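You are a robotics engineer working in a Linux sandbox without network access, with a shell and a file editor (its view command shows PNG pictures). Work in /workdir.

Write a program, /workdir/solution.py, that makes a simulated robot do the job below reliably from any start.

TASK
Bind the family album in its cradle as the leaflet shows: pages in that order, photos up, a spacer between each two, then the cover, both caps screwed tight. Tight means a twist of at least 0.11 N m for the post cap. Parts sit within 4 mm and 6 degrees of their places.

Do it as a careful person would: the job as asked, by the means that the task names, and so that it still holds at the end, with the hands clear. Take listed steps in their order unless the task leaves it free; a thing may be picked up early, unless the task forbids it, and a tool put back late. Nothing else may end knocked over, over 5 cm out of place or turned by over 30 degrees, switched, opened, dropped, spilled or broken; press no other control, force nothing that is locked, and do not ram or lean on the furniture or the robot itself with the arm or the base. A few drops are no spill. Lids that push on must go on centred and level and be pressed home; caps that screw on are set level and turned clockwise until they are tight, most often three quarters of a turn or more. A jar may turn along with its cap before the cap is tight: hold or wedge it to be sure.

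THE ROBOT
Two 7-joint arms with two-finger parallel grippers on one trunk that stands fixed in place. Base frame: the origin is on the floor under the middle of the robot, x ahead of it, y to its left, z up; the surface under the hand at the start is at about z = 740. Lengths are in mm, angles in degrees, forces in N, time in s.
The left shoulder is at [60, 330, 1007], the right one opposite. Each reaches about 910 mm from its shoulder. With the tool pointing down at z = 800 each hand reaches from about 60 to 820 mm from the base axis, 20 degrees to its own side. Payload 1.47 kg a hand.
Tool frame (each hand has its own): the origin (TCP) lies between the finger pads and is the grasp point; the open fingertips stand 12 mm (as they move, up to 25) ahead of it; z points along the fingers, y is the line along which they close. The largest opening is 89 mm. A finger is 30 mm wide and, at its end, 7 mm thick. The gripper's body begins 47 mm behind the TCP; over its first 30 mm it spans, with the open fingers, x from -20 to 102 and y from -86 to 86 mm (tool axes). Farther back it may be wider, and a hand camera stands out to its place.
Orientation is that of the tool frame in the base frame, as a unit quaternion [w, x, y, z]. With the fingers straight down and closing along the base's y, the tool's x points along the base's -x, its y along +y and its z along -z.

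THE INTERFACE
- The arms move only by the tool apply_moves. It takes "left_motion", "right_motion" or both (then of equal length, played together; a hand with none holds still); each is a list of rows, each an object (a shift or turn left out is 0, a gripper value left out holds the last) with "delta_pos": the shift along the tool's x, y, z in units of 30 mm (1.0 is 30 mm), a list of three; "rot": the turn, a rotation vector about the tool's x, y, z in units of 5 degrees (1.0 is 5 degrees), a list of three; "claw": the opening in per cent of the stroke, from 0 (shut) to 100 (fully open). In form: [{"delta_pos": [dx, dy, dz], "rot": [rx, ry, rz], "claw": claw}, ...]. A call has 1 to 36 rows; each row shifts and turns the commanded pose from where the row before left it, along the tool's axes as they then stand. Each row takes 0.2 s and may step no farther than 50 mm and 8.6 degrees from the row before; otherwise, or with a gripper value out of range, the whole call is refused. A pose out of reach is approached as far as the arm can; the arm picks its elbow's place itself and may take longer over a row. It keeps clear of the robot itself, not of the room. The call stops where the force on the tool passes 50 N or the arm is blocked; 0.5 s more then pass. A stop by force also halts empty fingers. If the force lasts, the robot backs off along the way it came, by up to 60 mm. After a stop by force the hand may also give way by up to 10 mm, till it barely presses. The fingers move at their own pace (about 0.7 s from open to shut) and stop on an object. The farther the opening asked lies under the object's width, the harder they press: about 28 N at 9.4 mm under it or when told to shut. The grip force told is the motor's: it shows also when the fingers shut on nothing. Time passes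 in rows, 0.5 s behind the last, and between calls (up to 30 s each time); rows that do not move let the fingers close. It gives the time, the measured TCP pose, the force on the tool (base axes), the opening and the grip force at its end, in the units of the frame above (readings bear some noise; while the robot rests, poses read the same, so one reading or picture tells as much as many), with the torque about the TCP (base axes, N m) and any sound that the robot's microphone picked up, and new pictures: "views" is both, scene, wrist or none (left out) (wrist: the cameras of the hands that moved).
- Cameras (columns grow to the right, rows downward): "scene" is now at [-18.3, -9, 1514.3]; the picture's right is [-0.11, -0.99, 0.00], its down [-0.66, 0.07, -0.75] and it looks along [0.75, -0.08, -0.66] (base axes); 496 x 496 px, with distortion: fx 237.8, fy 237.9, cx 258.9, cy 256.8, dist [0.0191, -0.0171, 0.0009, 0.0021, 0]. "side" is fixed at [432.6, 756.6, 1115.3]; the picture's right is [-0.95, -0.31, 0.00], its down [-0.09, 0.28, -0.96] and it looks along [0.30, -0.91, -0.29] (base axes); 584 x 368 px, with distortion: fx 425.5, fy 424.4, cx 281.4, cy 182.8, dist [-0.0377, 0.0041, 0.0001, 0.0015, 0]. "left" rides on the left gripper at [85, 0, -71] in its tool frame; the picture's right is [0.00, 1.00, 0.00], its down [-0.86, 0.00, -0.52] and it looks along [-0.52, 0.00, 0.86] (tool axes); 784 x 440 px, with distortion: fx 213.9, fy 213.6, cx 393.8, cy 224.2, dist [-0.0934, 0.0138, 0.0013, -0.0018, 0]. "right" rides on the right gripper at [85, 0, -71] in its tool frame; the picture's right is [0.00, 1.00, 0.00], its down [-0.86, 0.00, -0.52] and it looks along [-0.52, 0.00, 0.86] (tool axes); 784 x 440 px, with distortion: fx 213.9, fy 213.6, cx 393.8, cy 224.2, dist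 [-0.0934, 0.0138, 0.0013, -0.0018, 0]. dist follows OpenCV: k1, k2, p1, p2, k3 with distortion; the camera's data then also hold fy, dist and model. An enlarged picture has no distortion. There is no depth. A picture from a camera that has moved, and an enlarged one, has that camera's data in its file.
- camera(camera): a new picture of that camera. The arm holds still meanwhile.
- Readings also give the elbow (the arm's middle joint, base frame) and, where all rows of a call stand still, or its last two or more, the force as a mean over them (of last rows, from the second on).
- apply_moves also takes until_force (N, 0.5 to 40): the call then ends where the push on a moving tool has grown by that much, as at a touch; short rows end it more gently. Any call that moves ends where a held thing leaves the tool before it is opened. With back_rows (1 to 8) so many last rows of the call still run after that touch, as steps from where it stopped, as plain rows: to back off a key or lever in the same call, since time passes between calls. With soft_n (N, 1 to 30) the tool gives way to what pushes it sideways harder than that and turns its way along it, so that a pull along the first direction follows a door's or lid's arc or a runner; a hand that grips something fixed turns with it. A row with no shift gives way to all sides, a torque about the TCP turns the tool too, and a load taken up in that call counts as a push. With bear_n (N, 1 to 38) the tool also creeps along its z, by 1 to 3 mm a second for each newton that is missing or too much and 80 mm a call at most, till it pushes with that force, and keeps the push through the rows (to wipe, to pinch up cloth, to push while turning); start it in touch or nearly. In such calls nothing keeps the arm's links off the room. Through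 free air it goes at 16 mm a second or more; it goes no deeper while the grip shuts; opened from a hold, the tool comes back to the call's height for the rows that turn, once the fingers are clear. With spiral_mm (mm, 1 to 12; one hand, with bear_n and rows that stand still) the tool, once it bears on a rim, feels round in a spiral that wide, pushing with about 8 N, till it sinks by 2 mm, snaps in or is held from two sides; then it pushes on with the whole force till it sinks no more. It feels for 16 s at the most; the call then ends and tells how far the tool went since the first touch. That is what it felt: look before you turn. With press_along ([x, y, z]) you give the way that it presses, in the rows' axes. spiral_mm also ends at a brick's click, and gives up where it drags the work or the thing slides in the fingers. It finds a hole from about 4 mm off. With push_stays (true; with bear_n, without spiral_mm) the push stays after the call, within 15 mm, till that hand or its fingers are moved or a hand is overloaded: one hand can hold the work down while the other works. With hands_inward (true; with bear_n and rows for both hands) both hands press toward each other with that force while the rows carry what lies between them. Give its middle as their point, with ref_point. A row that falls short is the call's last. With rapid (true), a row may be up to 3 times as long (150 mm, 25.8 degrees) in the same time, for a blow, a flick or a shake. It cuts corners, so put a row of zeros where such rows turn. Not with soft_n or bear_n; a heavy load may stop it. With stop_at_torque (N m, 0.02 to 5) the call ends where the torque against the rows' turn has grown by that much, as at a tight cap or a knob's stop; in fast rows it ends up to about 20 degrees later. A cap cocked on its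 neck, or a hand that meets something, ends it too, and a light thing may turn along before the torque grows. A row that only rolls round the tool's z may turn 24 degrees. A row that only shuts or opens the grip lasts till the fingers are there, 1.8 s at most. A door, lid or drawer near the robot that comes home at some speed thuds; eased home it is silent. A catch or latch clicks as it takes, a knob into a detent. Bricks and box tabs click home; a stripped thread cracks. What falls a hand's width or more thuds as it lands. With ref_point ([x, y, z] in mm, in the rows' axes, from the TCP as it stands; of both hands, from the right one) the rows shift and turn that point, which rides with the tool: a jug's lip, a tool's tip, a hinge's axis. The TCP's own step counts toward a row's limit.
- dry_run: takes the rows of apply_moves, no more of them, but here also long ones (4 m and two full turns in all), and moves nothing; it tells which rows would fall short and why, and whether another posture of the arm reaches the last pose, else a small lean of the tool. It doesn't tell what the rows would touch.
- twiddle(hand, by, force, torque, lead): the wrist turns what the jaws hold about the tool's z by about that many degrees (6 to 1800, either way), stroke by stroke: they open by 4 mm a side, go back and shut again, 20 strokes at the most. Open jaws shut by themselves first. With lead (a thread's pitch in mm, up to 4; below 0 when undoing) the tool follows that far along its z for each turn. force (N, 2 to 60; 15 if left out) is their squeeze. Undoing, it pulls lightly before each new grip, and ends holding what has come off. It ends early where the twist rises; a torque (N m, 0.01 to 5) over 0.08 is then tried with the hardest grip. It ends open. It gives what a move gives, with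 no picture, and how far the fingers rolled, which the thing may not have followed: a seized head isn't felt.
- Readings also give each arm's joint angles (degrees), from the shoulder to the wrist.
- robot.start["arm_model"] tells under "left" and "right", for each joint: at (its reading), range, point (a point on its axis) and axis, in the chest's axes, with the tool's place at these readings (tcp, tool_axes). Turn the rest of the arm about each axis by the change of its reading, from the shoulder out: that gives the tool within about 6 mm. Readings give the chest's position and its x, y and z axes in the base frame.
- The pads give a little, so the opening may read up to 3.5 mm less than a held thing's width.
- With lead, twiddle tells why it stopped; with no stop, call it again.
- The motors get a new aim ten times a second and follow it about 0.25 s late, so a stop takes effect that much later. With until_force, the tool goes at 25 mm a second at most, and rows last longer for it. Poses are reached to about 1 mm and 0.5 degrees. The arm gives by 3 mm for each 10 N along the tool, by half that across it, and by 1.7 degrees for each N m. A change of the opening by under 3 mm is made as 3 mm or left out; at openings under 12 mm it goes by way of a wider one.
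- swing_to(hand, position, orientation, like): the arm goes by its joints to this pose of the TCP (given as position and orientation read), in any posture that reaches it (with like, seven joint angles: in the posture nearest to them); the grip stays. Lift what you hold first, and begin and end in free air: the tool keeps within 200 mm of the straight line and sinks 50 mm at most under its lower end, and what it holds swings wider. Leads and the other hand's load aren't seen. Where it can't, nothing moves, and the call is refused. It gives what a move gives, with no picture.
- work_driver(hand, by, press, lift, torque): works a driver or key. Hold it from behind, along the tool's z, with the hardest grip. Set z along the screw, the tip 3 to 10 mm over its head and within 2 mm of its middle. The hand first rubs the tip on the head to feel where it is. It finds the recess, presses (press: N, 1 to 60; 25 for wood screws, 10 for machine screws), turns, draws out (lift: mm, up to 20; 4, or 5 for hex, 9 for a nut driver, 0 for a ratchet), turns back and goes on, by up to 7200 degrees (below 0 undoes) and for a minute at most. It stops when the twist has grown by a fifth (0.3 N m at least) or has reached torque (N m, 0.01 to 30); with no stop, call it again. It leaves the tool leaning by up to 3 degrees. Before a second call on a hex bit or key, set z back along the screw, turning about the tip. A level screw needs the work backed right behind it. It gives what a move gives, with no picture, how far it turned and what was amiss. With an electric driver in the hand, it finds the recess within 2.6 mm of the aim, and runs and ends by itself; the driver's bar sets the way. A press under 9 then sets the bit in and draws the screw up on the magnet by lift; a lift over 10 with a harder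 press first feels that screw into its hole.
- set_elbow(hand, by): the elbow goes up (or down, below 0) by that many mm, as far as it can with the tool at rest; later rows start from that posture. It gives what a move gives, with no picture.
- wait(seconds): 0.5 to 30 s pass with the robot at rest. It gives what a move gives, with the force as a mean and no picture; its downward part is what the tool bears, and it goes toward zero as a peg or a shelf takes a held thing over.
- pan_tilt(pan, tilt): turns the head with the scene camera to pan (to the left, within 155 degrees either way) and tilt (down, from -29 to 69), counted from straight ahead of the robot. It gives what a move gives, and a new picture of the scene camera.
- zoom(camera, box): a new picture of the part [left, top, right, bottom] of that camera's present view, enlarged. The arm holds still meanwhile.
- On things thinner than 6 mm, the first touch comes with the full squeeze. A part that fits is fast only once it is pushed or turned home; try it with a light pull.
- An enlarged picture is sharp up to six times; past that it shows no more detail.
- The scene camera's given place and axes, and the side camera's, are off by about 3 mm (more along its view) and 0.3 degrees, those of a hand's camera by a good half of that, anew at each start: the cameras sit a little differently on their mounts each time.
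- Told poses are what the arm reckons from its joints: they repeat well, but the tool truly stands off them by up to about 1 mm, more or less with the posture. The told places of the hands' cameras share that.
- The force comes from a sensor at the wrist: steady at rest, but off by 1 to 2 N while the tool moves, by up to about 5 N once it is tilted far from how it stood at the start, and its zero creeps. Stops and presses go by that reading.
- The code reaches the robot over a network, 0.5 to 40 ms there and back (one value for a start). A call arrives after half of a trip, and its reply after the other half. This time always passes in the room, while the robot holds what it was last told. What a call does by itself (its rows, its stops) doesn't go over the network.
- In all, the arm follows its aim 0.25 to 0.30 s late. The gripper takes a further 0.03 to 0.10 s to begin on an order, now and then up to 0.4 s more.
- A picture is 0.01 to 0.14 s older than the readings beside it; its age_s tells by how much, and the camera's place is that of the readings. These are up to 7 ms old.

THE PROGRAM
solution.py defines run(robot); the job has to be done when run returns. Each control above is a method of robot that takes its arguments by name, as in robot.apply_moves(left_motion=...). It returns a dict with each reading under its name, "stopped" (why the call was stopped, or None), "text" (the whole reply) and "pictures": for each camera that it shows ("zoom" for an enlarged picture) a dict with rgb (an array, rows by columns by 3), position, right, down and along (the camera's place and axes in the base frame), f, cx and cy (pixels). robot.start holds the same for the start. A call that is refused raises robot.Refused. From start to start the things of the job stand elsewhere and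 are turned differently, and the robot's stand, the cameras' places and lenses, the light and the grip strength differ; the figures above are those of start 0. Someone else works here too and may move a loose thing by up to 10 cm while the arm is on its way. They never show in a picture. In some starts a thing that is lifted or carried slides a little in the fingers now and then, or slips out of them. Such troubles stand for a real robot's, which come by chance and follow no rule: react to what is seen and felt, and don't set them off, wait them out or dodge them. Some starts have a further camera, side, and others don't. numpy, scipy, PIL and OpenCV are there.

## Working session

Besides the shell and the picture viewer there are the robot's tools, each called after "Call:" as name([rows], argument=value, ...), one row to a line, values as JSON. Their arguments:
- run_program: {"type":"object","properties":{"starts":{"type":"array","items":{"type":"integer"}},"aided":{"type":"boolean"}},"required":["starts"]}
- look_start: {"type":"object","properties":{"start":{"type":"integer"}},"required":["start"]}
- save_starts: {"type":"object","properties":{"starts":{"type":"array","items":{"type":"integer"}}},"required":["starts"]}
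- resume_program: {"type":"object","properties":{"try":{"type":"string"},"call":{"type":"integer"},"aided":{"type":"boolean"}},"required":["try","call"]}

Start 0 reads:
time: 0.0
left_position: [455.5, 81.4, 1048.2]
left_orientation: [0.0, 0.0, 1.0, 0.0]
left_ft_force: [0.0, 0.0, 0.0]
left_ft_torque: [0.0, 0.0, 0.0]
left_width: 88.8
left_grasp_force: 0.1
left_joint angles: [28.9, -2.4, 3.1, 106.3, 0.1, 76.1, -148.0]
left_elbow: [94.0, 308.0, 1301.9]
right_position: [481.0, -411.2, 1025.9]
right_orientation: [0.001, 0.0, 1.0, -0.001]
right_ft_force: [0.0, 0.0, 0.0]
right_ft_torque: [0.0, 0.0, 0.0]
right_width: 88.8
right_grasp_force: 0.0
right_joint angles: [-57.9, -13.5, 42.6, 117.5, 9.5, 72.7, 161.1]
right_elbow: [74.0, -284.9, 1301.1]
chest position: [0.1, 0.0, 1006.8]
chest axes: [[1.0, 0.0, 0.0], [0.0, 1.0, 0.0], [0.0, 0.0, 1.0]]
head pan, tilt: [-6.2, 41.3]
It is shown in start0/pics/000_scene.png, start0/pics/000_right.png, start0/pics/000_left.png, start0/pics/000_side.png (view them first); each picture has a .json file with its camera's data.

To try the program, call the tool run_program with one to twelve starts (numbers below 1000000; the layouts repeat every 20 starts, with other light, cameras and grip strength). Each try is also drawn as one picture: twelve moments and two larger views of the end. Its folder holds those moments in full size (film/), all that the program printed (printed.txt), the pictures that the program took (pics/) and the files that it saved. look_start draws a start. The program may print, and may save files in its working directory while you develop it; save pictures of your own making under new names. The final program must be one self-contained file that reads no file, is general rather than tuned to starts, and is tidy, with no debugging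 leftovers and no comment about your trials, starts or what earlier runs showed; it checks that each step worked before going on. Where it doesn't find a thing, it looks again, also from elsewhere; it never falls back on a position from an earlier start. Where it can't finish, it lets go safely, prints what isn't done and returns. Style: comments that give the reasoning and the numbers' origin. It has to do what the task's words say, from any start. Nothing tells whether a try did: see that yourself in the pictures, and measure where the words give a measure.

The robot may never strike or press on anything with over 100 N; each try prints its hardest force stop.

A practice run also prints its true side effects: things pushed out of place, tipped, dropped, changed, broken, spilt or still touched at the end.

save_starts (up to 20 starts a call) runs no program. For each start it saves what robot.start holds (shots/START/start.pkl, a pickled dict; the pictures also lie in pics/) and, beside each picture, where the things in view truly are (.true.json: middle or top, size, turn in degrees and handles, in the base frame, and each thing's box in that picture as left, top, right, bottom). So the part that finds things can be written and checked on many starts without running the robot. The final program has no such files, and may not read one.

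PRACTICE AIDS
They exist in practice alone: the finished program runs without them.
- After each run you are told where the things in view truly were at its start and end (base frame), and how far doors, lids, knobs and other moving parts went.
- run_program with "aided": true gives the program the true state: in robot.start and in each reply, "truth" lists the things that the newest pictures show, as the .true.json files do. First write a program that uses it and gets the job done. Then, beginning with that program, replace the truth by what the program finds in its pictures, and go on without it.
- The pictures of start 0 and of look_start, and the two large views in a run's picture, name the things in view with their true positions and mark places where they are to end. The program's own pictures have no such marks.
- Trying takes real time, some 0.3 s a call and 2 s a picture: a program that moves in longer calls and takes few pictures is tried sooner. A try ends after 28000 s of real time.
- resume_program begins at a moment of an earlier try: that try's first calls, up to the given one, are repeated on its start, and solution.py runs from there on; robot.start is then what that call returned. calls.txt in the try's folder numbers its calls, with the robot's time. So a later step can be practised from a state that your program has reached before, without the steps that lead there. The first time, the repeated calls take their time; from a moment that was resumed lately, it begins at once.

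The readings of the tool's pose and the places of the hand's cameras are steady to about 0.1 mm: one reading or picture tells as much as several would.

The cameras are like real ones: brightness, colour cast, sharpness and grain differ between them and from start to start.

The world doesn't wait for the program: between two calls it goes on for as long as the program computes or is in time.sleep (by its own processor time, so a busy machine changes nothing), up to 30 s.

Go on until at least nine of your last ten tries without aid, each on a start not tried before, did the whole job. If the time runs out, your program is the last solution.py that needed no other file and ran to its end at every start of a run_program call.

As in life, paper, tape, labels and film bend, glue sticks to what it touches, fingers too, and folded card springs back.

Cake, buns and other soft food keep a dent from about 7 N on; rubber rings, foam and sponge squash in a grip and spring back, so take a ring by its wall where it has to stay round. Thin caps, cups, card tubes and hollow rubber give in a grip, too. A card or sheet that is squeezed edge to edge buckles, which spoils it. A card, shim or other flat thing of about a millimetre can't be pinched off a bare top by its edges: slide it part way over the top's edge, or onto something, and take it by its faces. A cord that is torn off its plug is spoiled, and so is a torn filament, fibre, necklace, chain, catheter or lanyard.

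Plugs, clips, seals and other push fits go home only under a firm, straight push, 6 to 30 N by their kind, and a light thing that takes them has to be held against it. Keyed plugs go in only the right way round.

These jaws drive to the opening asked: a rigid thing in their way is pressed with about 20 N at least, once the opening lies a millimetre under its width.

```bash
cd /workdir; ls -laR . | head -50; cat start0/pics/*.json | head -200
```

```text
.:
total 16
drwxr-xr-x  4 agent agent 4096 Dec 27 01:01 .
drwxr-xr-x 22 root  root  4096 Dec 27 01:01 ..
drwxr-xr-x  2 agent agent 4096 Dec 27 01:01 pics
drwxr-xr-x  3 agent agent 4096 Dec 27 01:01 start0

./pics:
total 8
drwxr-xr-x 2 agent agent 4096 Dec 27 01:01 .
drwxr-xr-x 4 agent agent 4096 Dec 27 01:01 ..

./start0:
total 12
drwxr-xr-x 3 agent agent 4096 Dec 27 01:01 .
drwxr-xr-x 4 agent agent 4096 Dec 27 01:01 ..
drwxr-xr-x 2 agent agent 4096 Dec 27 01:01 pics

./start0/pics:
total 1796
drwxr-xr-x 2 agent agent   4096 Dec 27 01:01 .
drwxr-xr-x 3 agent agent   4096 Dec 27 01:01 ..
-rw-r--r-- 1 agent agent    271 Jan  1  1970 000_left.json
-rw-r--r-- 1 agent agent 485932 Jan  1  1970 000_left.png
-rw-r--r-- 1 agent agent    274 Jan  1  1970 000_right.json
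-rw-r--r-- 1 agent agent 529214 Jan  1  1970 000_right.png
-rw-r--r-- 1 agent agent    273 Jan  1  1970 000_scene.json
-rw-r--r-- 1 agent agent 422558 Jan  1  1970 000_scene.png
-rw-r--r-- 1 agent agent    275 Jan  1  1970 000_side.json
-rw-r--r-- 1 agent agent 365525 Jan  1  1970 000_side.png
{"position": [370.6, 81.7, 1119.8], "right": [0.001, 1.0, -0.0005], "down": [0.8553, -0.0006, 0.5182], "along": [0.5182, -0.001, -0.8553], "f": 213.9, "cx": 393.8, "cy": 224.2, "fy": 213.6, "dist": [-0.0934, 0.0138, 0.0013, -0.0018, 0], "model": "radial", "age_s": 0.034}{"position": [395.8, -412.6, 1096.4], "right": [0.001, 1.0, -0.0013], "down": [0.8544, -0.0001, 0.5197], "along": [0.5197, -0.0017, -0.8544], "f": 213.9, "cx": 393.8, "cy": 224.2, "fy": 213.6, "dist": [-0.0934, 0.0138, 0.0013, -0.0018, 0], "model": "radial", "age_s": 0.024}{"position": [-18.3, -9.0, 1514.3], "right": [-0.1078, -0.9942, 0.0], "down": [-0.6565, 0.0712, -0.751], "along": [0.7466, -0.0809, -0.6603], "f": 237.8, "cx": 258.9, "cy": 256.8, "fy": 237.9, "dist": [0.0191, -0.0171, 0.0009, 0.0021, 0], "model": "radial", "age_s": 0.022}{"position": [432.6, 756.6, 1115.3], "right": [-0.9507, -0.3101, 0.0], "down": [-0.0914, 0.2803, -0.9556], "along": [0.2963, -0.9084, -0.2948], "f": 425.5, "cx": 281.4, "cy": 182.8, "fy": 424.4, "dist": [-0.0377, 0.0041, 0.0001, 0.0015, 0], "model": "radial", "age_s": 0.082}
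```

View /workdir/start0/pics/000_scene.png

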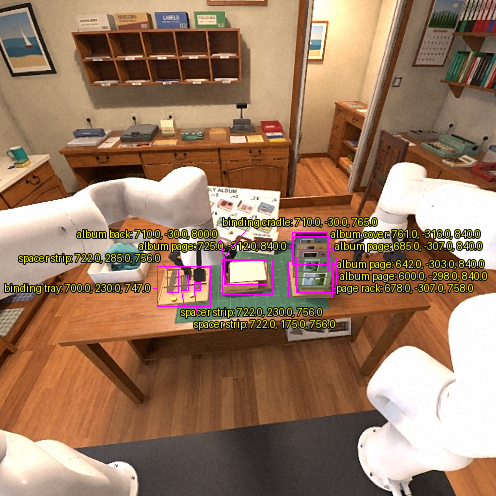

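View /workdir/start0/pics/000_right.png

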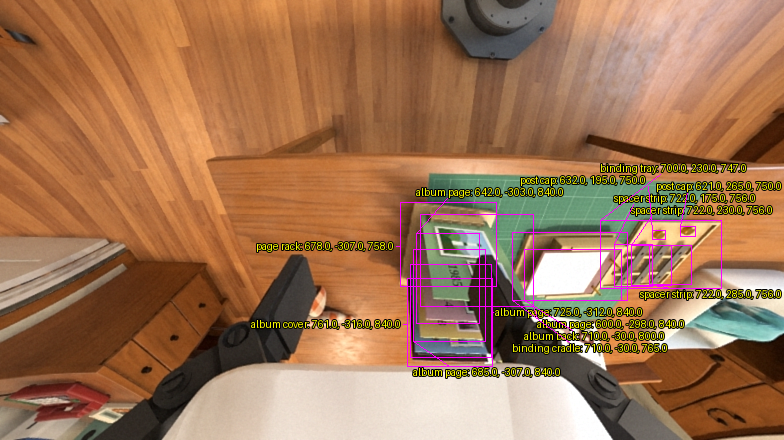

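View /workdir/start0/pics/000_left.png

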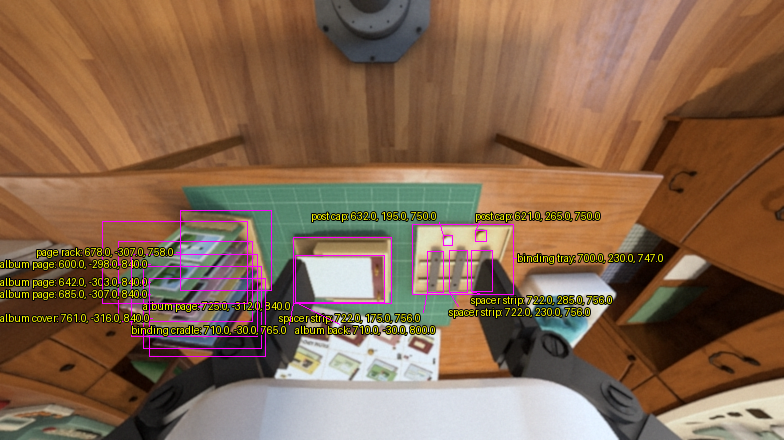

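View /workdir/start0/pics/000_side.png

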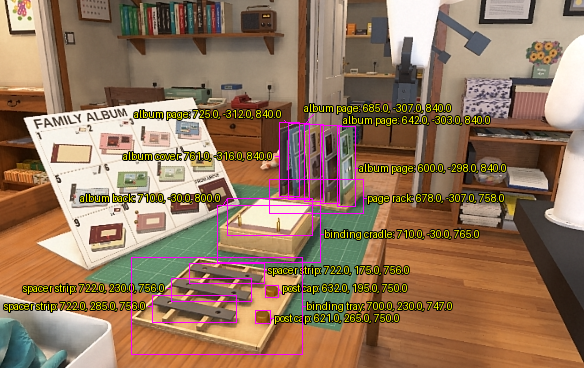

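Call:
save_starts(starts=[0,1,2,3,4,5,6,7,8,9,10,11,12,13,14,15,16,17,18,19])

```text
shots/0: start.pkl, pics/000_scene.true.json, pics/000_right.true.json, pics/000_left.true.json, pics/000_side.true.json
shots/1: start.pkl, pics/000_scene.true.json, pics/000_right.true.json, pics/000_left.true.json, pics/000_side.true.json
shots/2: start.pkl, pics/000_scene.true.json, pics/000_right.true.json, pics/000_left.true.json, pics/000_side.true.json
shots/3: start.pkl, pics/000_scene.true.json, pics/000_right.true.json, pics/000_left.true.json, pics/000_side.true.json
shots/4: start.pkl, pics/000_scene.true.json, pics/000_right.true.json, pics/000_left.true.json, pics/000_side.true.json
shots/5: start.pkl, pics/000_scene.true.json, pics/000_right.true.json, pics/000_left.true.json, pics/000_side.true.json
shots/6: start.pkl, pics/000_scene.true.json, pics/000_right.true.json, pics/000_left.true.json, pics/000_side.true.json
shots/7: start.pkl, pics/000_scene.true.json, pics/000_right.true.json, pics/000_left.true.json, pics/000_side.true.json
shots/8: start.pkl, pics/000_scene.true.json, pics/000_right.true.json, pics/000_left.true.json, pics/000_side.true.json
shots/9: start.pkl, pics/000_scene.true.json, pics/000_right.true.json, pics/000_left.true.json, pics/000_side.true.json
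shots/10: start.pkl, pics/000_scene.true.json, pics/000_right.true.json, pics/000_left.true.json, pics/000_side.true.json
shots/11: start.pkl, pics/000_scene.true.json, pics/000_right.true.json, pics/000_left.true.json, pics/000_side.true.json
shots/12: start.pkl, pics/000_scene.true.json, pics/000_right.true.json, pics/000_left.true.json, pics/000_side.true.json
shots/13: start.pkl, pics/000_scene.true.json, pics/000_right.true.json, pics/000_left.true.json, pics/000_side.true.json
shots/14: start.pkl, pics/000_scene.true.json, pics/000_right.true.json, pics/000_left.true.json, pics/000_side.true.json
shots/15: start.pkl, pics/000_scene.true.json, pics/000_right.true.json, pics/000_left.true.json, pics/000_side.true.json
shots/16: start.pkl, pics/000_scene.true.json, pics/000_right.true.json, pics/000_left.true.json, pics/000_side.true.json
shots/17: start.pkl, pics/000_scene.true.json, pics/000_right.true.json, pics/000_left.true.json, pics/000_side.true.json
shots/18: start.pkl, pics/000_scene.true.json, pics/000_right.true.json, pics/000_left.true.json, pics/000_side.true.json
shots/19: start.pkl, pics/000_scene.true.json, pics/000_right.true.json, pics/000_left.true.json, pics/000_side.true.json
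```

```bash
cd /workdir; nproc; free -g; python3 -V; pip list 2>/dev/null | head -50; ls -R shots | head -40
```

```text
2
               total        used        free      shared  buff/cache   available
Mem:               3           0           3           0           0           3
Swap:              0           0           0
Python 3.13.15
shots:
0
1
10
11
12
13
14
15
16
17
18
19
2
3
4
5
6
7
8
9

shots/0:
pics
start.pkl

shots/0/pics:
000_left.json
000_left.png
000_left.true.json
000_right.json
000_right.png
000_right.true.json
000_scene.json
000_scene.png
000_scene.true.json
000_side.json
000_side.png
000_side.true.json
```

```bash
cd /workdir; cat shots/0/pics/000_scene.true.json; echo; cat shots/0/pics/000_left.true.json; echo; python3 -c "
import pickle,numpy,scipy,cv2,PIL
print(numpy.__version__,scipy.__version__,cv2.__version__,PIL.__version__)
d=pickle.load(open('shots/0/start.pkl','rb'))
for k,v in d.items():
    if k=='pictures':
        for c,p in v.items(): print(c,{a:(b if a!='rgb' else b.shape) for a,b in p.items()})
    else: print(k,repr(v))
"
```

```text
{"time_s": 0.0, "things": [{"name": "album page", "centre": [642.0, -303.0, 840.0], "size": [180.0, 130.0, 5.0], "yaw": -7.0, "tilt": 85, "foot_top_z": [750.0, 930.0], "box": [295, 249, 333, 285]}, {"name": "spacer strip", "centre": [722.0, 285.0, 756.0], "size": [22.0, 130.0, 3.0], "yaw": -90.0, "tilt": 0, "foot_top_z": [755.0, 758.0], "box": [167, 269, 178, 292]}, {"name": "album page", "centre": [725.0, -312.0, 840.0], "size": [180.0, 130.0, 5.0], "yaw": -7.0, "tilt": 85, "foot_top_z": [750.0, 930.0], "box": [293, 236, 328, 271]}, {"name": "spacer strip", "centre": [722.0, 230.0, 756.0], "size": [22.0, 130.0, 3.0], "yaw": -90.0, "tilt": 0, "foot_top_z": [755.0, 758.0], "box": [181, 275, 188, 290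]}, {"name": "album page", "centre": [600.0, -298.0, 840.0], "size": [180.0, 130.0, 5.0], "yaw": -7.0, "tilt": 85, "foot_top_z": [750.0, 930.0], "box": [296, 257, 336, 292]}, {"name": "spacer strip", "centre": [722.0, 175.0, 756.0], "size": [22.0, 130.0, 3.0], "yaw": -90.0, "tilt": 0, "foot_top_z": [755.0, 758.0], "box": [194, 282, 200, 290]}, {"name": "album page", "centre": [685.0, -307.0, 840.0], "size": [180.0, 130.0, 2.0], "yaw": -7.0, "tilt": 85, "foot_top_z": [750.0, 929.0], "box": [293, 243, 331, 277]}, {"name": "album cover", "centre": [761.0, -316.0, 840.0], "size": [180.0, 130.0, 3.0], "yaw": 173.0, "tilt": 90, "foot_top_z": [750.0, 930.0], "box": [292, 232, 327, 264]}, {"name": "post cap", "centre": [621.0, 265.0, 750.0], "size": [20.0, 20.0, 11.0], "yaw": 124.0, "tilt": 0, "foot_top_z": [745.0, 756.0]}, {"name": "post cap", "centre": [632.0, 195.0, 750.0], "size": [20.0, 20.0, 11.0], "yaw": 90.0, "tilt": 0, "foot_top_z": [745.0, 756.0]}, {"name": "page rack", "centre": [678.0, -307.0, 758.0], "size": [160.0, 210.0, 36.0], "yaw": -97.0, "tilt": 0, "foot_top_z": [740.0, 776.0], "box": [288, 261, 332, 297]}, {"name": "album back", "centre": [710.0, -30.0, 800.0], "size": [180.0, 130.0, 30.0], "yaw": -90.0, "tilt": 0, "foot_top_z": [785.0, 815.0], "box": [224, 260, 267, 284]}, {"name": "binding cradle", "centre": [710.0, -30.0, 765.0], "size": [210.0, 160.0, 50.0], "yaw": -90.0, "tilt": 0, "foot_top_z": [740.0, 790.0], "box": [222, 259, 272, 294]}, {"name": "binding tray", "centre": [700.0, 230.0, 747.0], "size": [200.0, 200.0, 15.0], "yaw": -90.0, "tilt": 0, "foot_top_z": [740.0, 755.0], "box": [157, 266, 210, 306]}]}
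{"time_s": 0.0, "things": [{"name": "album page", "centre": [642.0, -303.0, 840.0], "size": [180.0, 130.0, 5.0], "yaw": -7.0, "tilt": 85, "foot_top_z": [750.0, 930.0], "box": [118, 241, 252, 321]}, {"name": "spacer strip", "centre": [722.0, 285.0, 756.0], "size": [22.0, 130.0, 3.0], "yaw": -90.0, "tilt": 0, "foot_top_z": [755.0, 758.0], "box": [471, 250, 492, 291]}, {"name": "album page", "centre": [725.0, -312.0, 840.0], "size": [180.0, 130.0, 5.0], "yaw": -7.0, "tilt": 85, "foot_top_z": [750.0, 930.0], "box": [143, 266, 261, 348]}, {"name": "spacer strip", "centre": [722.0, 230.0, 756.0], "size": [22.0, 130.0, 3.0], "yaw": -90.0, "tilt": 0, "foot_top_z": [755.0, 758.0], "box": [449, 250, 467, 292]}, {"name": "album page", "centre": [600.0, -298.0, 840.0], "size": [180.0, 130.0, 5.0], "yaw": -7.0, "tilt": 85, "foot_top_z": [750.0, 930.0], "box": [102, 221, 247, 303]}, {"name": "spacer strip", "centre": [722.0, 175.0, 756.0], "size": [22.0, 130.0, 3.0], "yaw": -90.0, "tilt": 0, "foot_top_z": [755.0, 758.0], "box": [427, 251, 443, 292]}, {"name": "album page", "centre": [685.0, -307.0, 840.0], "size": [180.0, 130.0, 2.0], "yaw": -7.0, "tilt": 85, "foot_top_z": [750.0, 929.0], "box": [131, 254, 257, 336]}, {"name": "album cover", "centre": [761.0, -316.0, 840.0], "size": [180.0, 130.0, 3.0], "yaw": 173.0, "tilt": 90, "foot_top_z": [750.0, 930.0], "box": [149, 278, 265, 356]}, {"name": "post cap", "centre": [621.0, 265.0, 750.0], "size": [20.0, 20.0, 11.0], "yaw": 124.0, "tilt": 0, "foot_top_z": [745.0, 756.0], "box": [475, 230, 486, 241]}, {"name": "post cap", "centre": [632.0, 195.0, 750.0], "size": [20.0, 20.0, 11.0], "yaw": 90.0, "tilt": 0, "foot_top_z": [745.0, 756.0], "box": [443, 235, 452, 245]}, {"name": "page rack", "centre": [678.0, -307.0, 758.0], "size": [160.0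, 210.0, 36.0], "yaw": -97.0, "tilt": 0, "foot_top_z": [740.0, 776.0], "box": [180, 210, 271, 290]}, {"name": "album back", "centre": [710.0, -30.0, 800.0], "size": [180.0, 130.0, 30.0], "yaw": -90.0, "tilt": 0, "foot_top_z": [785.0, 815.0], "box": [295, 255, 384, 302]}, {"name": "binding cradle", "centre": [710.0, -30.0, 765.0], "size": [210.0, 160.0, 50.0], "yaw": -90.0, "tilt": 0, "foot_top_z": [740.0, 790.0], "box": [293, 237, 391, 303]}, {"name": "binding tray", "centre": [700.0, 230.0, 747.0], "size": [200.0, 200.0, 15.0], "yaw": -90.0, "tilt": 0, "foot_top_z": [740.0, 755.0], "box": [412, 224, 513, 294]}]}
2.3.5 1.16.1 4.12.0 12.3.0
stopped None
text 'time: 0.0\nleft_position: [455.5, 81.4, 1048.2]\nleft_orientation: [0.0, 0.0, 1.0, 0.0]\nleft_ft_force: [0.0, 0.0, 0.0]\nleft_ft_torque: [0.0, 0.0, 0.0]\nleft_width: 88.8\nleft_grasp_force: 0.1\nleft_joint angles: [28.9, -2.4, 3.1, 106.3, 0.1, 76.1, -148.0]\nleft_elbow: [94.0, 308.0, 1301.9]\nright_position: [481.0, -411.2, 1025.9]\nright_orientation: [0.001, 0.0, 1.0, -0.001]\nright_ft_force: [0.0, 0.0, 0.0]\nright_ft_torque: [0.0, 0.0, 0.0]\nright_width: 88.8\nright_grasp_force: 0.0\nright_joint angles: [-57.9, -13.5, 42.6, 117.5, 9.5, 72.7, 161.1]\nright_elbow: [74.0, -284.9, 1301.1]\nchest position: [0.1, 0.0, 1006.8]\nchest axes: [[1.0, 0.0, 0.0], [0.0, 1.0, 0.0], [0.0, 0.0, 1.0]]\nhead pan, tilt: [-6.2, 41.3]'
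time 0.0
left_position [455.5, 81.4, 1048.2]
left_orientation [0.0, 0.0, 1.0, 0.0]
left_ft_force [0.0, 0.0, 0.0]
left_ft_torque [0.0, 0.0, 0.0]
left_width 88.8
left_grasp_force 0.1
left_joint angles [28.9, -2.4, 3.1, 106.3, 0.1, 76.1, -148.0]
left_elbow [94.0, 308.0, 1301.9]
right_position [481.0, -411.2, 1025.9]
right_orientation [0.001, 0.0, 1.0, -0.001]
right_ft_force [0.0, 0.0, 0.0]
right_ft_torque [0.0, 0.0, 0.0]
right_width 88.8
right_grasp_force 0.0
right_joint angles [-57.9, -13.5, 42.6, 117.5, 9.5, 72.7, 161.1]
right_elbow [74.0, -284.9, 1301.1]
chest position [0.1, 0.0, 1006.8]
chest axes [[1.0, 0.0, 0.0], [0.0, 1.0, 0.0], [0.0, 0.0, 1.0]]
head pan, tilt [-6.2, 41.3]
scene {'position': array([ -18.3,   -9. , 1514.3]), 'right': array([-0.1078, -0.9942,  0.    ]), 'down': array([-0.6565,  0.0712, -0.751 ]), 'along': array([ 0.7466, -0.0809, -0.6603]), 'f': 237.8, 'cx': 258.9, 'cy': 256.8, 'fy': 237.9, 'dist': array([ 0.0191, -0.0171,  0.0009,  0.0021,  0.    ]), 'model': 'radial', 'age_s': 0.022, 'rgb': (496, 496, 3)}
right {'position': array([ 395.8, -412.6, 1096.4]), 'right': array([ 0.001 ,  1.    , -0.0013]), 'down': array([ 8.544e-01, -1.000e-04,  5.197e-01]), 'along': array([ 0.5197, -0.0017, -0.8544]), 'f': 213.9, 'cx': 393.8, 'cy': 224.2, 'fy': 213.6, 'dist': array([-0.0934,  0.0138,  0.0013, -0.0018,  0.    ]), 'model': 'radial', 'age_s': 0.024, 'rgb': (440, 784, 3)}
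left {'position': array([ 370.6,   81.7, 1119.8]), 'right': array([ 1.e-03,  1.e+00, -5.e-04]), 'down': array([ 8.553e-01, -6.000e-04,  5.182e-01]), 'along': array([ 0.5182, -0.001 , -0.8553]), 'f': 213.9, 'cx': 393.8, 'cy': 224.2, 'fy': 213.6, 'dist': array([-0.0934,  0.0138,  0.0013, -0.0018,  0.    ]), 'model': 'radial', 'age_s': 0.034, 'rgb': (440, 784, 3)}
side {'position': array([ 432.6,  756.6, 1115.3]), 'right': array([-0.9507, -0.3101,  0.    ]), 'down': array([-0.0914,  0.2803, -0.9556]), 'along': array([ 0.2963, -0.9084, -0.2948]), 'f': 425.5, 'cx': 281.4, 'cy': 182.8, 'fy': 424.4, 'dist': array([-0.0377,  0.0041,  0.0001,  0.0015,  0.    ]), 'model': 'radial', 'age_s': 0.082, 'rgb': (368, 584, 3)}
arm_model {'left': {'at': [28.93, -2.42, 3.14, 106.28, 0.15, 76.15, -147.96], 'range': [[-175.0, 175.0], [-116.0, 118.0], [-175.0, 175.0], [-3.0, 181.0], [-175.0, 175.0], [-95.0, 178.0], [-175.0, 175.0]], 'point': [[60.0, 330.0, 0.0], [60.0, 330.0, 0.0], [49.2, 336.0, 292.7], [93.6, 308.1, 295.0], [391.1, 121.7, 288.1], [391.1, 121.7, 288.1], [455.5, 81.4, 191.1]], 'axis': [[0.0, 0.0, -1.0], [0.4838, 0.8752, 0.0], [0.037, -0.0204, -0.9991], [0.531, 0.8474, 0.0023], [-0.823, 0.515, 0.2396], [0.5305, 0.8477, -0.0002], [0.0003, 0.0, 1.0]], 'slides': [False, False, False, False, False, False, False], 'tcp': [455.5, 81.4, 41.3], 'tool_axes': [[-1.0, -0.0001, 0.0003], [-0.0001, 1.0, 0.0], [-0.0003, 0.0, -1.0]]}, 'right': {'at': [-57.9, -13.47, 42.6, 117.45, 9.48, 72.68, 161.06], 'range': [[-175.0, 175.0], [-116.0, 118.0], [-175.0, 175.0], [-3.0, 181.0], [-175.0, 175.0], [-95.0, 178.0], [-175.0, 175.0]], 'point': [[60.0, -330.0, 0.0], [60.0, -330.0, 0.0], [23.7, -272.2, 284.9], [73.8, -285.1, 293.9], [408.8, -386.5, 265.5], [408.8, -386.5, 265.5], [480.8, -411.3, 168.7]],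 'axis': [[0.0, 0.0, 1.0], [0.8471, 0.5314, 0.0], [-0.1238, 0.1974, 0.9725], [0.2739, 0.9488, -0.1577], [0.9035, -0.31, -0.2961], [0.3244, 0.9459, -0.0004], [0.0014, -0.001, -1.0]], 'slides': [False, False, False, False, False, False, False], 'tcp': [481.0, -411.4, 18.9], 'tool_axes': [[-1.0, -0.0002, -0.0014], [-0.0002, 1.0, -0.001], [0.0014, -0.001, -1.0]]}}
```

```bash
cd /workdir; cat > summ.py <<'E'
import json,glob,pickle
for s in range(20):
    d=pickle.load(open(f'shots/{s}/start.pkl','rb'))
    T={}
    for f in glob.glob(f'shots/{s}/pics/*.true.json'):
        for t in json.load(open(f))['things']:
            T[(t['name'],tuple(t['centre']))]=t
    print('---',s,list(d['pictures']),d['left_position'],d['right_position'],d['head pan, tilt'],d['chest position'])
    for k in sorted(T):
        t=T[k]; print('   ',t['name'],t['centre'],t['size'],t['yaw'],t['tilt'],t['foot_top_z'])
E
python3 summ.py
```

```text
--- 0 ['scene', 'right', 'left', 'side'] [455.5, 81.4, 1048.2] [481.0, -411.2, 1025.9] [-6.2, 41.3] [0.1, 0.0, 1006.8]
    album back [710.0, -30.0, 800.0] [180.0, 130.0, 30.0] -90.0 0 [785.0, 815.0]
    album cover [761.0, -316.0, 840.0] [180.0, 130.0, 3.0] 173.0 90 [750.0, 930.0]
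    album page [600.0, -298.0, 840.0] [180.0, 130.0, 5.0] -7.0 85 [750.0, 930.0]
    album page [642.0, -303.0, 840.0] [180.0, 130.0, 5.0] -7.0 85 [750.0, 930.0]
    album page [685.0, -307.0, 840.0] [180.0, 130.0, 2.0] -7.0 85 [750.0, 929.0]
    album page [725.0, -312.0, 840.0] [180.0, 130.0, 5.0] -7.0 85 [750.0, 930.0]
    binding cradle [710.0, -30.0, 765.0] [210.0, 160.0, 50.0] -90.0 0 [740.0, 790.0]
    binding tray [700.0, 230.0, 747.0] [200.0, 200.0, 15.0] -90.0 0 [740.0, 755.0]
    page rack [678.0, -307.0, 758.0] [160.0, 210.0, 36.0] -97.0 0 [740.0, 776.0]
    post cap [621.0, 265.0, 750.0] [20.0, 20.0, 11.0] 124.0 0 [745.0, 756.0]
    post cap [632.0, 195.0, 750.0] [20.0, 20.0, 11.0] 90.0 0 [745.0, 756.0]
    spacer strip [722.0, 175.0, 756.0] [22.0, 130.0, 3.0] -90.0 0 [755.0, 758.0]
    spacer strip [722.0, 230.0, 756.0] [22.0, 130.0, 3.0] -90.0 0 [755.0, 758.0]
    spacer strip [722.0, 285.0, 756.0] [22.0, 130.0, 3.0] -90.0 0 [755.0, 758.0]
--- 1 ['scene', 'right', 'left', 'side'] [387.8, 56.3, 1076.9] [424.9, -419.5, 1022.0] [-4.6, 49.5] [-0.2, -0.1, 1007.0]
    album back [560.0, -30.0, 800.0] [180.0, 130.0, 30.0] -90.0 0 [785.0, 815.0]
    album cover [612.0, -327.0, 840.0] [180.0, 130.0, 3.0] 174.0 90 [750.0, 930.0]
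    album page [451.0, -313.0, 840.0] [180.0, 130.0, 5.0] -5.0 85 [750.0, 930.0]
    album page [492.0, -317.0, 840.0] [180.0, 130.0, 5.0] -5.0 85 [750.0, 930.0]
    album page [536.0, -321.0, 840.0] [180.0, 130.0, 2.0] -5.0 85 [750.0, 929.0]
    album page [576.0, -324.0, 840.0] [180.0, 130.0, 5.0] -5.0 85 [750.0, 930.0]
    binding cradle [560.0, -30.0, 765.0] [210.0, 160.0, 50.0] -90.0 0 [740.0, 790.0]
    binding tray [533.0, 231.0, 747.0] [200.0, 200.0, 15.0] -94.0 0 [740.0, 755.0]Traceback (most recent call last):
  File "/workdir/summ.py", line 10, in <module>
    t=T[k]; print('   ',t['name'],t['centre'],t['size'],t['yaw'],t['tilt'],t['foot_top_z'])
                                              ~^^^^^^^^
KeyError: 'size'
```

```bash
cd /workdir; cat > summ.py <<'E'
import json,glob,pickle
for s in range(20):
    d=pickle.load(open(f'shots/{s}/start.pkl','rb'))
    T={}
    for f in glob.glob(f'shots/{s}/pics/*.true.json'):
        for t in json.load(open(f))['things']:
            k=(t['name'],tuple(t.get('centre',t.get('top',[]))))
            if k not in T or 'size' in t: T[k]=t
    print('---',s,'side' in d['pictures'],[round(x) for x in d['left_position']],[round(x) for x in d['right_position']],d['head pan, tilt'])
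    o=[]
    for k in sorted(T):
        t=T[k]
        if 'size' not in t: o.append(str(t)); continue
        o.append('%s %s t%g y%g/%g'%(t['name'].split()[-1],','.join('%d'%c for c in t['centre']),t['size'][2],t['yaw'],t['tilt']))
    print('  '+' | '.join(o))
E
python3 summ.py
```

```text
--- 0 True [456, 81, 1048] [481, -411, 1026] [-6.2, 41.3]
  back 710,-30,800 t30 y-90/0 | cover 761,-316,840 t3 y173/90 | page 600,-298,840 t5 y-7/85 | page 642,-303,840 t5 y-7/85 | page 685,-307,840 t2 y-7/85 | page 725,-312,840 t5 y-7/85 | cradle 710,-30,765 t50 y-90/0 | tray 700,230,747 t15 y-90/0 | rack 678,-307,758 t36 y-97/0 | cap 621,265,750 t11 y124/0 | cap 632,195,750 t11 y90/0 | strip 722,175,756 t3 y-90/0 | strip 722,230,756 t3 y-90/0 | strip 722,285,756 t3 y-90/0
--- 1 True [388, 56, 1077] [425, -420, 1022] [-4.6, 49.5]
  back 560,-30,800 t30 y-90/0 | cover 612,-327,840 t3 y174/90 | page 451,-313,840 t5 y-5/85 | page 492,-317,840 t5 y-5/85 | page 536,-321,840 t2 y-5/85 | page 576,-324,840 t5 y-5/85 | cradle 560,-30,765 t50 y-90/0 | tray 533,231,747 t15 y-94/0 | {'name': 'checked napkin', 'centre': [709.0, -633.0, 760.0], 'corners': [[637.0, -584.0, 741.0], [705.0, -717.0, 762.0], [802.0, -633.0, 742.0], [765.0, -512.0, 743.0]], 'top_z': 800.0, 'own_corners': [[637.0, -584.0, 741.0], [678.0, -693.0, 741.0], [677.0, -669.0, 778.0], [765.0, -512.0, 743.0]], 'lies_open': 0.22, 'box': [253, 142, 269, 160]} | rack 529,-320,758 t36 y-95/0 | cap 463,201,750 t11 y86/0 | cap 468,271,750 t11 y86/0 | strip 551,174,756 t3 y-94/0 | strip 555,229,756 t3 y-94/0 | strip 559,284,756 t3 y-94/0
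--- 2 True [457, 72, 1042] [364, -285, 1100] [-2.9, 52.9]
  back 510,20,800 t30 y-90/0 | cover 548,-291,840 t3 y170/90 | leaflet 790,53,873 t265 y-106/0 | page 389,-264,840 t5 y-9/85 | page 430,-271,840 t5 y-9/85 | page 473,-278,840 t2 y-9/85 | page 513,-285,840 t5 y-9/85 | cradle 510,20,765 t50 y-90/0 | tray 500,280,747 t15 y-90/0 | rack 466,-277,758 t36 y-99/0 | cap 432,245,750 t11 y90/0 | cap 432,315,750 t11 y90/0 | strip 522,225,756 t3 y-90/0 | strip 522,280,756 t3 y-90/0 | strip 522,335,756 t3 y-90/0
--- 3 True [432, 165, 1075] [416, -202, 1057] [3.0, 52.7]
  back 560,120,800 t30 y-90/0 | cover 611,-184,840 t3 y169/90 | page 452,-156,840 t5 y-10/85 | page 493,-163,840 t5 y-10/85 | page 536,-171,840 t2 y-10/85 | page 576,-178,840 t5 y-10/85 | cradle 560,120,765 t50 y-90/0 | tray 550,380,747 t15 y-90/0 | rack 529,-170,758 t36 y-100/0 | cap 482,345,750 t11 y90/0 | cap 482,415,750 t11 y90/0 | strip 572,325,756 t3 y-90/0 | strip 572,380,756 t3 y-90/0 | strip 572,435,756 t3 y-90/0
--- 4 True [381, 93, 1124] [321, -634, 1122] [1.7, 49.7]
  back 660,70,800 t30 y-90/0 | cover 722,-206,840 t3 y-173/90 | page 561,-227,840 t5 y8/85 | page 603,-222,840 t5 y8/85 | page 646,-216,840 t2 y8/85 | page 686,-210,840 t5 y8/85 | cap 581,314,750 t11 y28/0 | cap 607,371,750 t11 y81/0 | strip 682,268,756 t3 y-99/0 | strip 691,323,756 t3 y-99/0 | strip 699,377,756 t3 y-99/0
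--- 5 True [462, 28, 1080] [423, -482, 1029] [-12.5, 48.7]
  back 610,-80,800 t30 y-90/0 | cover 665,-370,840 t3 y-179/90 | page 504,-374,840 t5 y1/85 | page 546,-373,840 t5 y1/85 | page 589,-372,840 t2 y1/85 | page 630,-371,840 t5 y1/85 | cradle 610,-80,765 t50 y-90/0 | tray 577,179,747 t15 y-93/0 | rack 582,-372,758 t36 y-89/0 | cap 498,205,750 t11 y91/0 | cap 505,135,750 t11 y-169/0 | strip 597,123,756 t3 y-93/0 | strip 599,178,756 t3 y-93/0 | strip 602,233,756 t3 y-93/0
--- 6 True [387, 54, 1076] [356, -295, 1120] [0.0, 37.3]
  back 710,-30,800 t30 y-90/0 | cover 754,-310,840 t3 y174/90 | page 593,-297,840 t5 y-5/85 | page 635,-300,840 t5 y-5/85 | page 678,-304,840 t2 y-5/85 | page 718,-307,840 t5 y-5/85 | cap 633,194,750 t11 y89/0 | cap 634,264,750 t11 y89/0 | strip 723,173,756 t3 y-91/0 | strip 724,228,756 t3 y-91/0 | strip 724,283,756 t3 y-91/0
--- 7 True [426, 183, 1032] [407, -219, 1054] [1.7, 41.1]
  back 660,120,800 t30 y-90/0 | cover 724,-178,840 t3 y-174/90 | page 563,-197,840 t5 y7/85 | page 605,-192,840 t5 y7/85 | page 648,-187,840 t2 y7/85 | page 689,-183,840 t5 y7/85 | cradle 660,120,765 t50 y-90/0 | tray 646,386,747 t15 y-101/0 | rack 641,-188,758 t36 y-83/0 | cap 564,379,750 t11 y-120/0 | cap 587,441,750 t11 y64/0 | strip 658,328,756 t3 y-101/0 | strip 668,382,756 t3 y-101/0 | strip 678,436,756 t3 y-101/0
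--- 8 True [456, 80, 1042] [377, -268, 1128] [-4.6, 45.9]
  back 660,20,800 t30 y-90/0 | cover 688,-242,840 t3 y-156/90 | page 541,-310,840 t5 y25/85 | page 579,-292,840 t5 y25/85 | page 619,-274,840 t2 y25/85 | page 656,-257,840 t5 y25/85 | cradle 660,20,765 t50 y-90/0 | tray 679,278,747 t15 y-99/0 | rack 612,-277,758 t36 y-65/0 | cap 607,254,750 t11 y81/0 | cap 618,323,750 t11 y81/0 | strip 692,220,756 t3 y-99/0 | strip 701,275,756 t3 y-99/0 | strip 710,329,756 t3 y-99/0
--- 9 True [386, 67, 1088] [376, -270, 1107] [-3.5, 51.8]
  back 510,20,800 t30 y-90/0 | cover 565,-266,840 t3 y175/90 | page 403,-253,840 t5 y-4/85 | page 445,-256,840 t5 y-4/85 | page 489,-260,840 t2 y-4/85 | page 529,-263,840 t5 y-4/85 | cradle 510,20,765 t50 y-90/0 | tray 528,281,747 t15 y-101/0 | rack 481,-259,758 t36 y-94/0 | cap 455,259,750 t11 y79/0 | cap 467,328,750 t11 y79/0 | strip 539,223,756 t3 y-101/0 | strip 549,277,756 t3 y-101/0 | strip 560,331,756 t3 y-101/0
--- 10 True [377, 106, 1064] [304, -648, 1020] [-0.1, 43.8]
  back 560,70,800 t30 y-90/0 | cover 602,-209,840 t3 y-164/90 | page 447,-255,840 t5 y17/85 | page 488,-243,840 t5 y17/85 | page 529,-231,840 t2 y17/85 | page 568,-219,840 t5 y17/85 | cradle 560,70,765 t50 y-90/0 | tray 518,325,747 t15 y-94/0 | cap 448,294,750 t11 y86/0 | cap 453,364,750 t11 y86/0 | strip 537,268,756 t3 y-94/0 | strip 540,323,756 t3 y-94/0 | strip 544,378,756 t3 y-94/0
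--- 11 True [418, 198, 1085] [425, -184, 1066] [7.4, 51.4]
  back 560,120,800 t30 y-90/0 | cover 602,-148,840 t3 y178/90 | page 441,-145,840 t5 y-1/85 | page 483,-146,840 t5 y-1/85 | page 526,-146,840 t2 y-1/85 | page 567,-147,840 t5 y-1/85 | cradle 560,120,765 t50 y-90/0 | tray 532,381,747 t15 y-93/0 | rack 519,-146,758 t36 y-91/0 | cap 451,433,750 t11 y-115/0 | cap 462,349,750 t11 y87/0 | strip 551,325,756 t3 y-93/0 | strip 554,379,756 t3 y-93/0 | strip 557,434,756 t3 y-93/0
--- 12 True [381, 92, 1122] [405, -224, 1062] [1.0, 48.3]
  back 560,70,800 t30 y-90/0 | cover 622,-249,840 t3 y159/90 | page 471,-193,840 t5 y-20/85 | page 510,-208,840 t5 y-20/85 | page 551,-223,840 t2 y-20/85 | page 589,-237,840 t5 y-20/85 | cradle 560,70,765 t50 y-90/0 | rack 544,-220,758 t36 y-110/0 | cap 460,308,750 t11 y74/0 | cap 461,358,750 t11 y148/0 | strip 541,265,756 t3 y-106/0 | strip 556,318,756 t3 y-106/0 | strip 571,371,756 t3 y-106/0
--- 13 True [381, 92, 1115] [395, -240, 1050] [-0.3, 47.3]
  cover 746,-196,840 t3 y-178/90 | page 585,-204,840 t5 y3/85 | page 627,-202,840 t5 y3/85 | page 670,-200,840 t2 y3/85 | page 711,-198,840 t5 y3/85 | rack 663,-200,758 t36 y-87/0 | cap 665,321,750 t11 y66/0 | cap 693,385,750 t11 y66/0 | strip 740,266,756 t3 y-114/0 | strip 762,316,756 t3 y-114/0 | strip 784,367,756 t3 y-114/0
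--- 14 True [374, 116, 1101] [393, -245, 1107] [3.8, 50.5]
  back 610,70,800 t30 y-90/0 | cover 667,-226,840 t3 y179/90 | page 506,-226,840 t5 y0/85 | page 548,-226,840 t5 y0/85 | page 591,-226,840 t2 y0/85 | page 632,-226,840 t5 y0/85 | cradle 610,70,765 t50 y-90/0 | rack 584,-226,758 t36 y-90/0 | cap 525,306,750 t11 y83/0 | cap 533,375,750 t11 y83/0 | strip 612,275,756 t3 y-97/0 | strip 618,330,756 t3 y-97/0 | strip 625,385,756 t3 y-97/0
--- 15 True [451, 107, 1030] [422, -327, 1058] [-2.9, 56.5]
  back 560,20,800 t30 y-90/0 | cover 604,-277,840 t3 y179/90 | page 443,-277,840 t5 y0/85 | page 485,-277,840 t5 y0/85 | page 528,-277,840 t2 y0/85 | page 569,-277,840 t5 y0/85 | cradle 560,20,765 t50 y-90/0 | tray 600,267,747 t15 y-98/0 | rack 521,-277,758 t36 y-90/0 | cap 528,241,750 t11 y82/0 | cap 537,311,750 t11 y82/0 | strip 614,209,756 t3 y-98/0 | strip 622,264,756 t3 y-98/0 | strip 629,318,756 t3 y-98/0
--- 16 True [460, 50, 997] [462, -466, 1049] [-11.6, 42.0]
  back 560,-30,800 t30 y-90/0 | cover 586,-292,840 t3 y-158/90 | leaflet 855,57,873 t265 y-107/0 | page 436,-354,840 t5 y22/85 | page 475,-338,840 t5 y22/85 | page 515,-321,840 t2 y22/85 | page 553,-306,840 t5 y22/85 | cradle 560,-30,765 t50 y-90/0 | tray 543,230,747 t15 y-103/0 | {'name': 'checked napkin', 'centre': [709.0, -633.0, 760.0], 'corners': [[637.0, -584.0, 741.0], [705.0, -717.0, 762.0], [802.0, -633.0, 742.0], [765.0, -512.0, 743.0]], 'top_z': 800.0, 'own_corners': [[637.0, -584.0, 741.0], [678.0, -693.0, 741.0], [677.0, -669.0, 778.0], [765.0, -512.0, 743.0]], 'lies_open': 0.22, 'box': [227, 142, 271, 166]} | rack 508,-324,758 t36 y-68/0 | cap 459,227,750 t11 y143/0 | cap 485,279,750 t11 y77/0 | strip 552,171,756 t3 y-103/0 | strip 565,225,756 t3 y-103/0 | strip 577,278,756 t3 y-103/0
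--- 17 True [378, 101, 1066] [401, -231, 1077] [-4.7, 37.3]
  back 660,70,800 t30 y-90/0 | cover 692,-193,840 t3 y-163/90 | page 538,-242,840 t5 y18/85 | page 578,-229,840 t5 y18/85 | page 620,-216,840 t2 y18/85 | page 658,-204,840 t5 y18/85 | cradle 660,70,765 t50 y-90/0 | rack 613,-218,758 t36 y-72/0 | cap 584,294,750 t11 y88/0 | cap 586,364,750 t11 y88/0 | strip 673,271,756 t3 y-92/0 | strip 675,325,756 t3 y-92/0 | strip 677,380,756 t3 y-92/0
--- 18 True [450, 106, 1034] [310, -642, 1031] [3.1, 41.5]
  back 560,70,800 t30 y-90/0 | cover 629,-228,840 t3 y179/90 | page 468,-227,840 t5 y0/85 | page 510,-227,840 t5 y0/85 | page 553,-227,840 t2 y0/85 | page 594,-227,840 t5 y0/85 | cradle 560,70,765 t50 y-90/0 | tray 541,327,747 t15 y-92/0 | rack 546,-227,758 t36 y-90/0 | cap 472,294,750 t11 y88/0 | cap 474,364,750 t11 y88/0 | strip 561,271,756 t3 y-92/0 | strip 563,326,756 t3 y-92/0 | strip 565,381,756 t3 y-92/0
--- 19 True [389, 46, 1088] [387, -382, 1127] [-5.8, 46.7]
  back 610,-30,800 t30 y-90/0 | cover 679,-317,840 t3 y-171/90 | page 520,-345,840 t5 y10/85 | page 561,-338,840 t5 y10/85 | page 604,-330,840 t2 y10/85 | page 644,-323,840 t5 y10/85 | cradle 610,-30,765 t50 y-90/0 | rack 597,-331,758 t36 y-80/0 | cap 548,200,750 t11 y84/0 | cap 556,270,750 t11 y84/0 | strip 635,171,756 t3 y-96/0 | strip 641,225,756 t3 y-96/0 | strip 647,280,756 t3 y-96/0
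```

```bash
cd /workdir; mkdir -p v; cat > mont.py <<'E'
import pickle,numpy as np,cv2,sys
cam=sys.argv[1]; ss=list(map(int,sys.argv[3:])); nc=int(sys.argv[2])
ims=[]
for s in ss:
    d=pickle.load(open(f'shots/{s}/start.pkl','rb'))
    im=d['pictures'][cam]['rgb'][:,:,::-1].copy()
    cv2.putText(im,str(s),(5,20),0,0.7,(0,255,255),2)
    ims.append(im)
h=max(i.shape[0] for i in ims); w=max(i.shape[1] for i in ims)
ims=[cv2.copyMakeBorder(i,0,h-i.shape[0],0,w-i.shape[1],0) for i in ims]
while len(ims)%nc: ims.append(np.zeros_like(ims[0]))
cv2.imwrite('v/m.png',np.vstack([np.hstack(ims[i:i+nc]) for i in range(0,len(ims),nc)]))
E
python3 mont.py side 3 0 1 2 3 4 5 6 7 8 9 10 11; python3 -c "
import pickle
for s in range(20):
    d=pickle.load(open(f'shots/{s}/start.pkl','rb'))
    print(s,{c:(p['rgb'].shape[:2],p['f']) for c,p in d['pictures'].items()}, d['pictures']['scene']['position'],d['pictures']['side']['position'])
"
```

```text
0 {'scene': ((496, 496), 237.8), 'right': ((440, 784), 213.9), 'left': ((440, 784), 213.9), 'side': ((368, 584), 425.5)} [ -18.3   -9.  1514.3] [ 432.6  756.6 1115.3]
1 {'scene': ((496, 496), 255.5), 'right': ((440, 784), 213.9), 'left': ((440, 784), 213.9), 'side': ((368, 584), 494.2)} [ -24.8   -6.2 1502.8] [ 146.2 1040.4 1334. ]
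2 {'scene': ((496, 496), 234.1), 'right': ((440, 784), 213.9), 'left': ((440, 784), 213.9), 'side': ((368, 584), 408.9)} [ -27.9   -3.8 1498.3] [ 364.5  818.  1169.5]
3 {'scene': ((496, 496), 274.3), 'right': ((440, 784), 213.9), 'left': ((440, 784), 213.9), 'side': ((368, 584), 398.0)} [ -27.8    3.9 1498.5] [ 562.8  921.8 1267.9]
4 {'scene': ((496, 496), 237.4), 'right': ((440, 784), 213.9), 'left': ((440, 784), 213.9), 'side': ((368, 584), 447.8)} [ -24.8    2.3 1502.5] [ 161.9  758.2 1363.9]
5 {'scene': ((496, 496), 231.9), 'right': ((440, 784), 213.9), 'left': ((440, 784), 213.9), 'side': ((368, 584), 429.1)} [ -25.7  -17.  1503.9] [ 101.5  577.2 1209. ]
6 {'scene': ((496, 496), 239.3), 'right': ((440, 784), 213.9), 'left': ((440, 784), 213.9), 'side': ((368, 584), 491.5)} [ -15.3   -0.  1520.4] [ 296.2  777.4 1079.2]
7 {'scene': ((496, 496), 261.1), 'right': ((440, 784), 213.9), 'left': ((440, 784), 213.9), 'side': ((368, 584), 494.2)} [ -17.7    2.4 1514.8] [ -81.7 1116.2 1264.3]
8 {'scene': ((496, 496), 262.2), 'right': ((440, 784), 213.9), 'left': ((440, 784), 213.9), 'side': ((368, 584), 404.2)} [ -21.7   -6.5 1507.8] [ 522.1  809.1 1246.9]
9 {'scene': ((496, 496), 231.4), 'right': ((440, 784), 213.9), 'left': ((440, 784), 213.9), 'side': ((368, 584), 425.3)} [ -26.8   -4.6 1499.8] [ 372.2  838.7 1132.9]
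10 {'scene': ((496, 496), 276.4), 'right': ((440, 784), 213.9), 'left': ((440, 784), 213.9), 'side': ((368, 584), 494.2)} [-1.9700e+01 -1.0000e-01  1.5108e+03] [  46.8 1098.1 1348. ]
11 {'scene': ((496, 496), 265.8), 'right': ((440, 784), 213.9), 'left': ((440, 784), 213.9), 'side': ((368, 584), 494.2)} [ -26.9    9.7 1500.3] [ 271.5 1279.7 1188.2]
12 {'scene': ((496, 496), 233.0), 'right': ((440, 784), 213.9), 'left': ((440, 784), 213.9), 'side': ((368, 584), 494.2)} [-2.3400e+01  1.4000e+00  1.5045e+03] [-142.6 -941.5 1148.5]
13 {'scene': ((496, 496), 271.4), 'right': ((440, 784), 213.9), 'left': ((440, 784), 213.9), 'side': ((368, 584), 494.2)} [-2.2600e+01 -4.0000e-01  1.5057e+03] [ 591.2 1182.8 1425.6]
14 {'scene': ((496, 496), 241.8), 'right': ((440, 784), 213.9), 'left': ((440, 784), 213.9), 'side': ((368, 584), 420.0)} [ -25.7    5.1 1501.4] [ 401.3  873.5 1194.4]
15 {'scene': ((496, 496), 234.8), 'right': ((440, 784), 213.9), 'left': ((440, 784), 213.9), 'side': ((368, 584), 494.2)} [ -31.6   -3.5 1493.7] [ 179.8 1150.5 1162.1]
16 {'scene': ((496, 496), 241.3), 'right': ((440, 784), 213.9), 'left': ((440, 784), 213.9), 'side': ((368, 584), 494.2)} [ -20.1  -16.8 1513.4] [ 464.4 1122.5 1322.2]
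17 {'scene': ((496, 496), 255.5), 'right': ((440, 784), 213.9), 'left': ((440, 784), 213.9), 'side': ((368, 584), 494.2)} [ -15.6   -7.1 1520.4] [  39.2  722.9 1089.2]
18 {'scene': ((496, 496), 237.4), 'right': ((440, 784), 213.9), 'left': ((440, 784), 213.9), 'side': ((368, 584), 446.6)} [ -18.1    4.5 1514.1] [ 116.3  791.2 1127.5]
19 {'scene': ((496, 496), 234.0), 'right': ((440, 784), 213.9), 'left': ((440, 784), 213.9), 'side': ((368, 584), 412.5)} [ -22.5   -8.  1506.6] [ 254.8  691.  1242.4]
```

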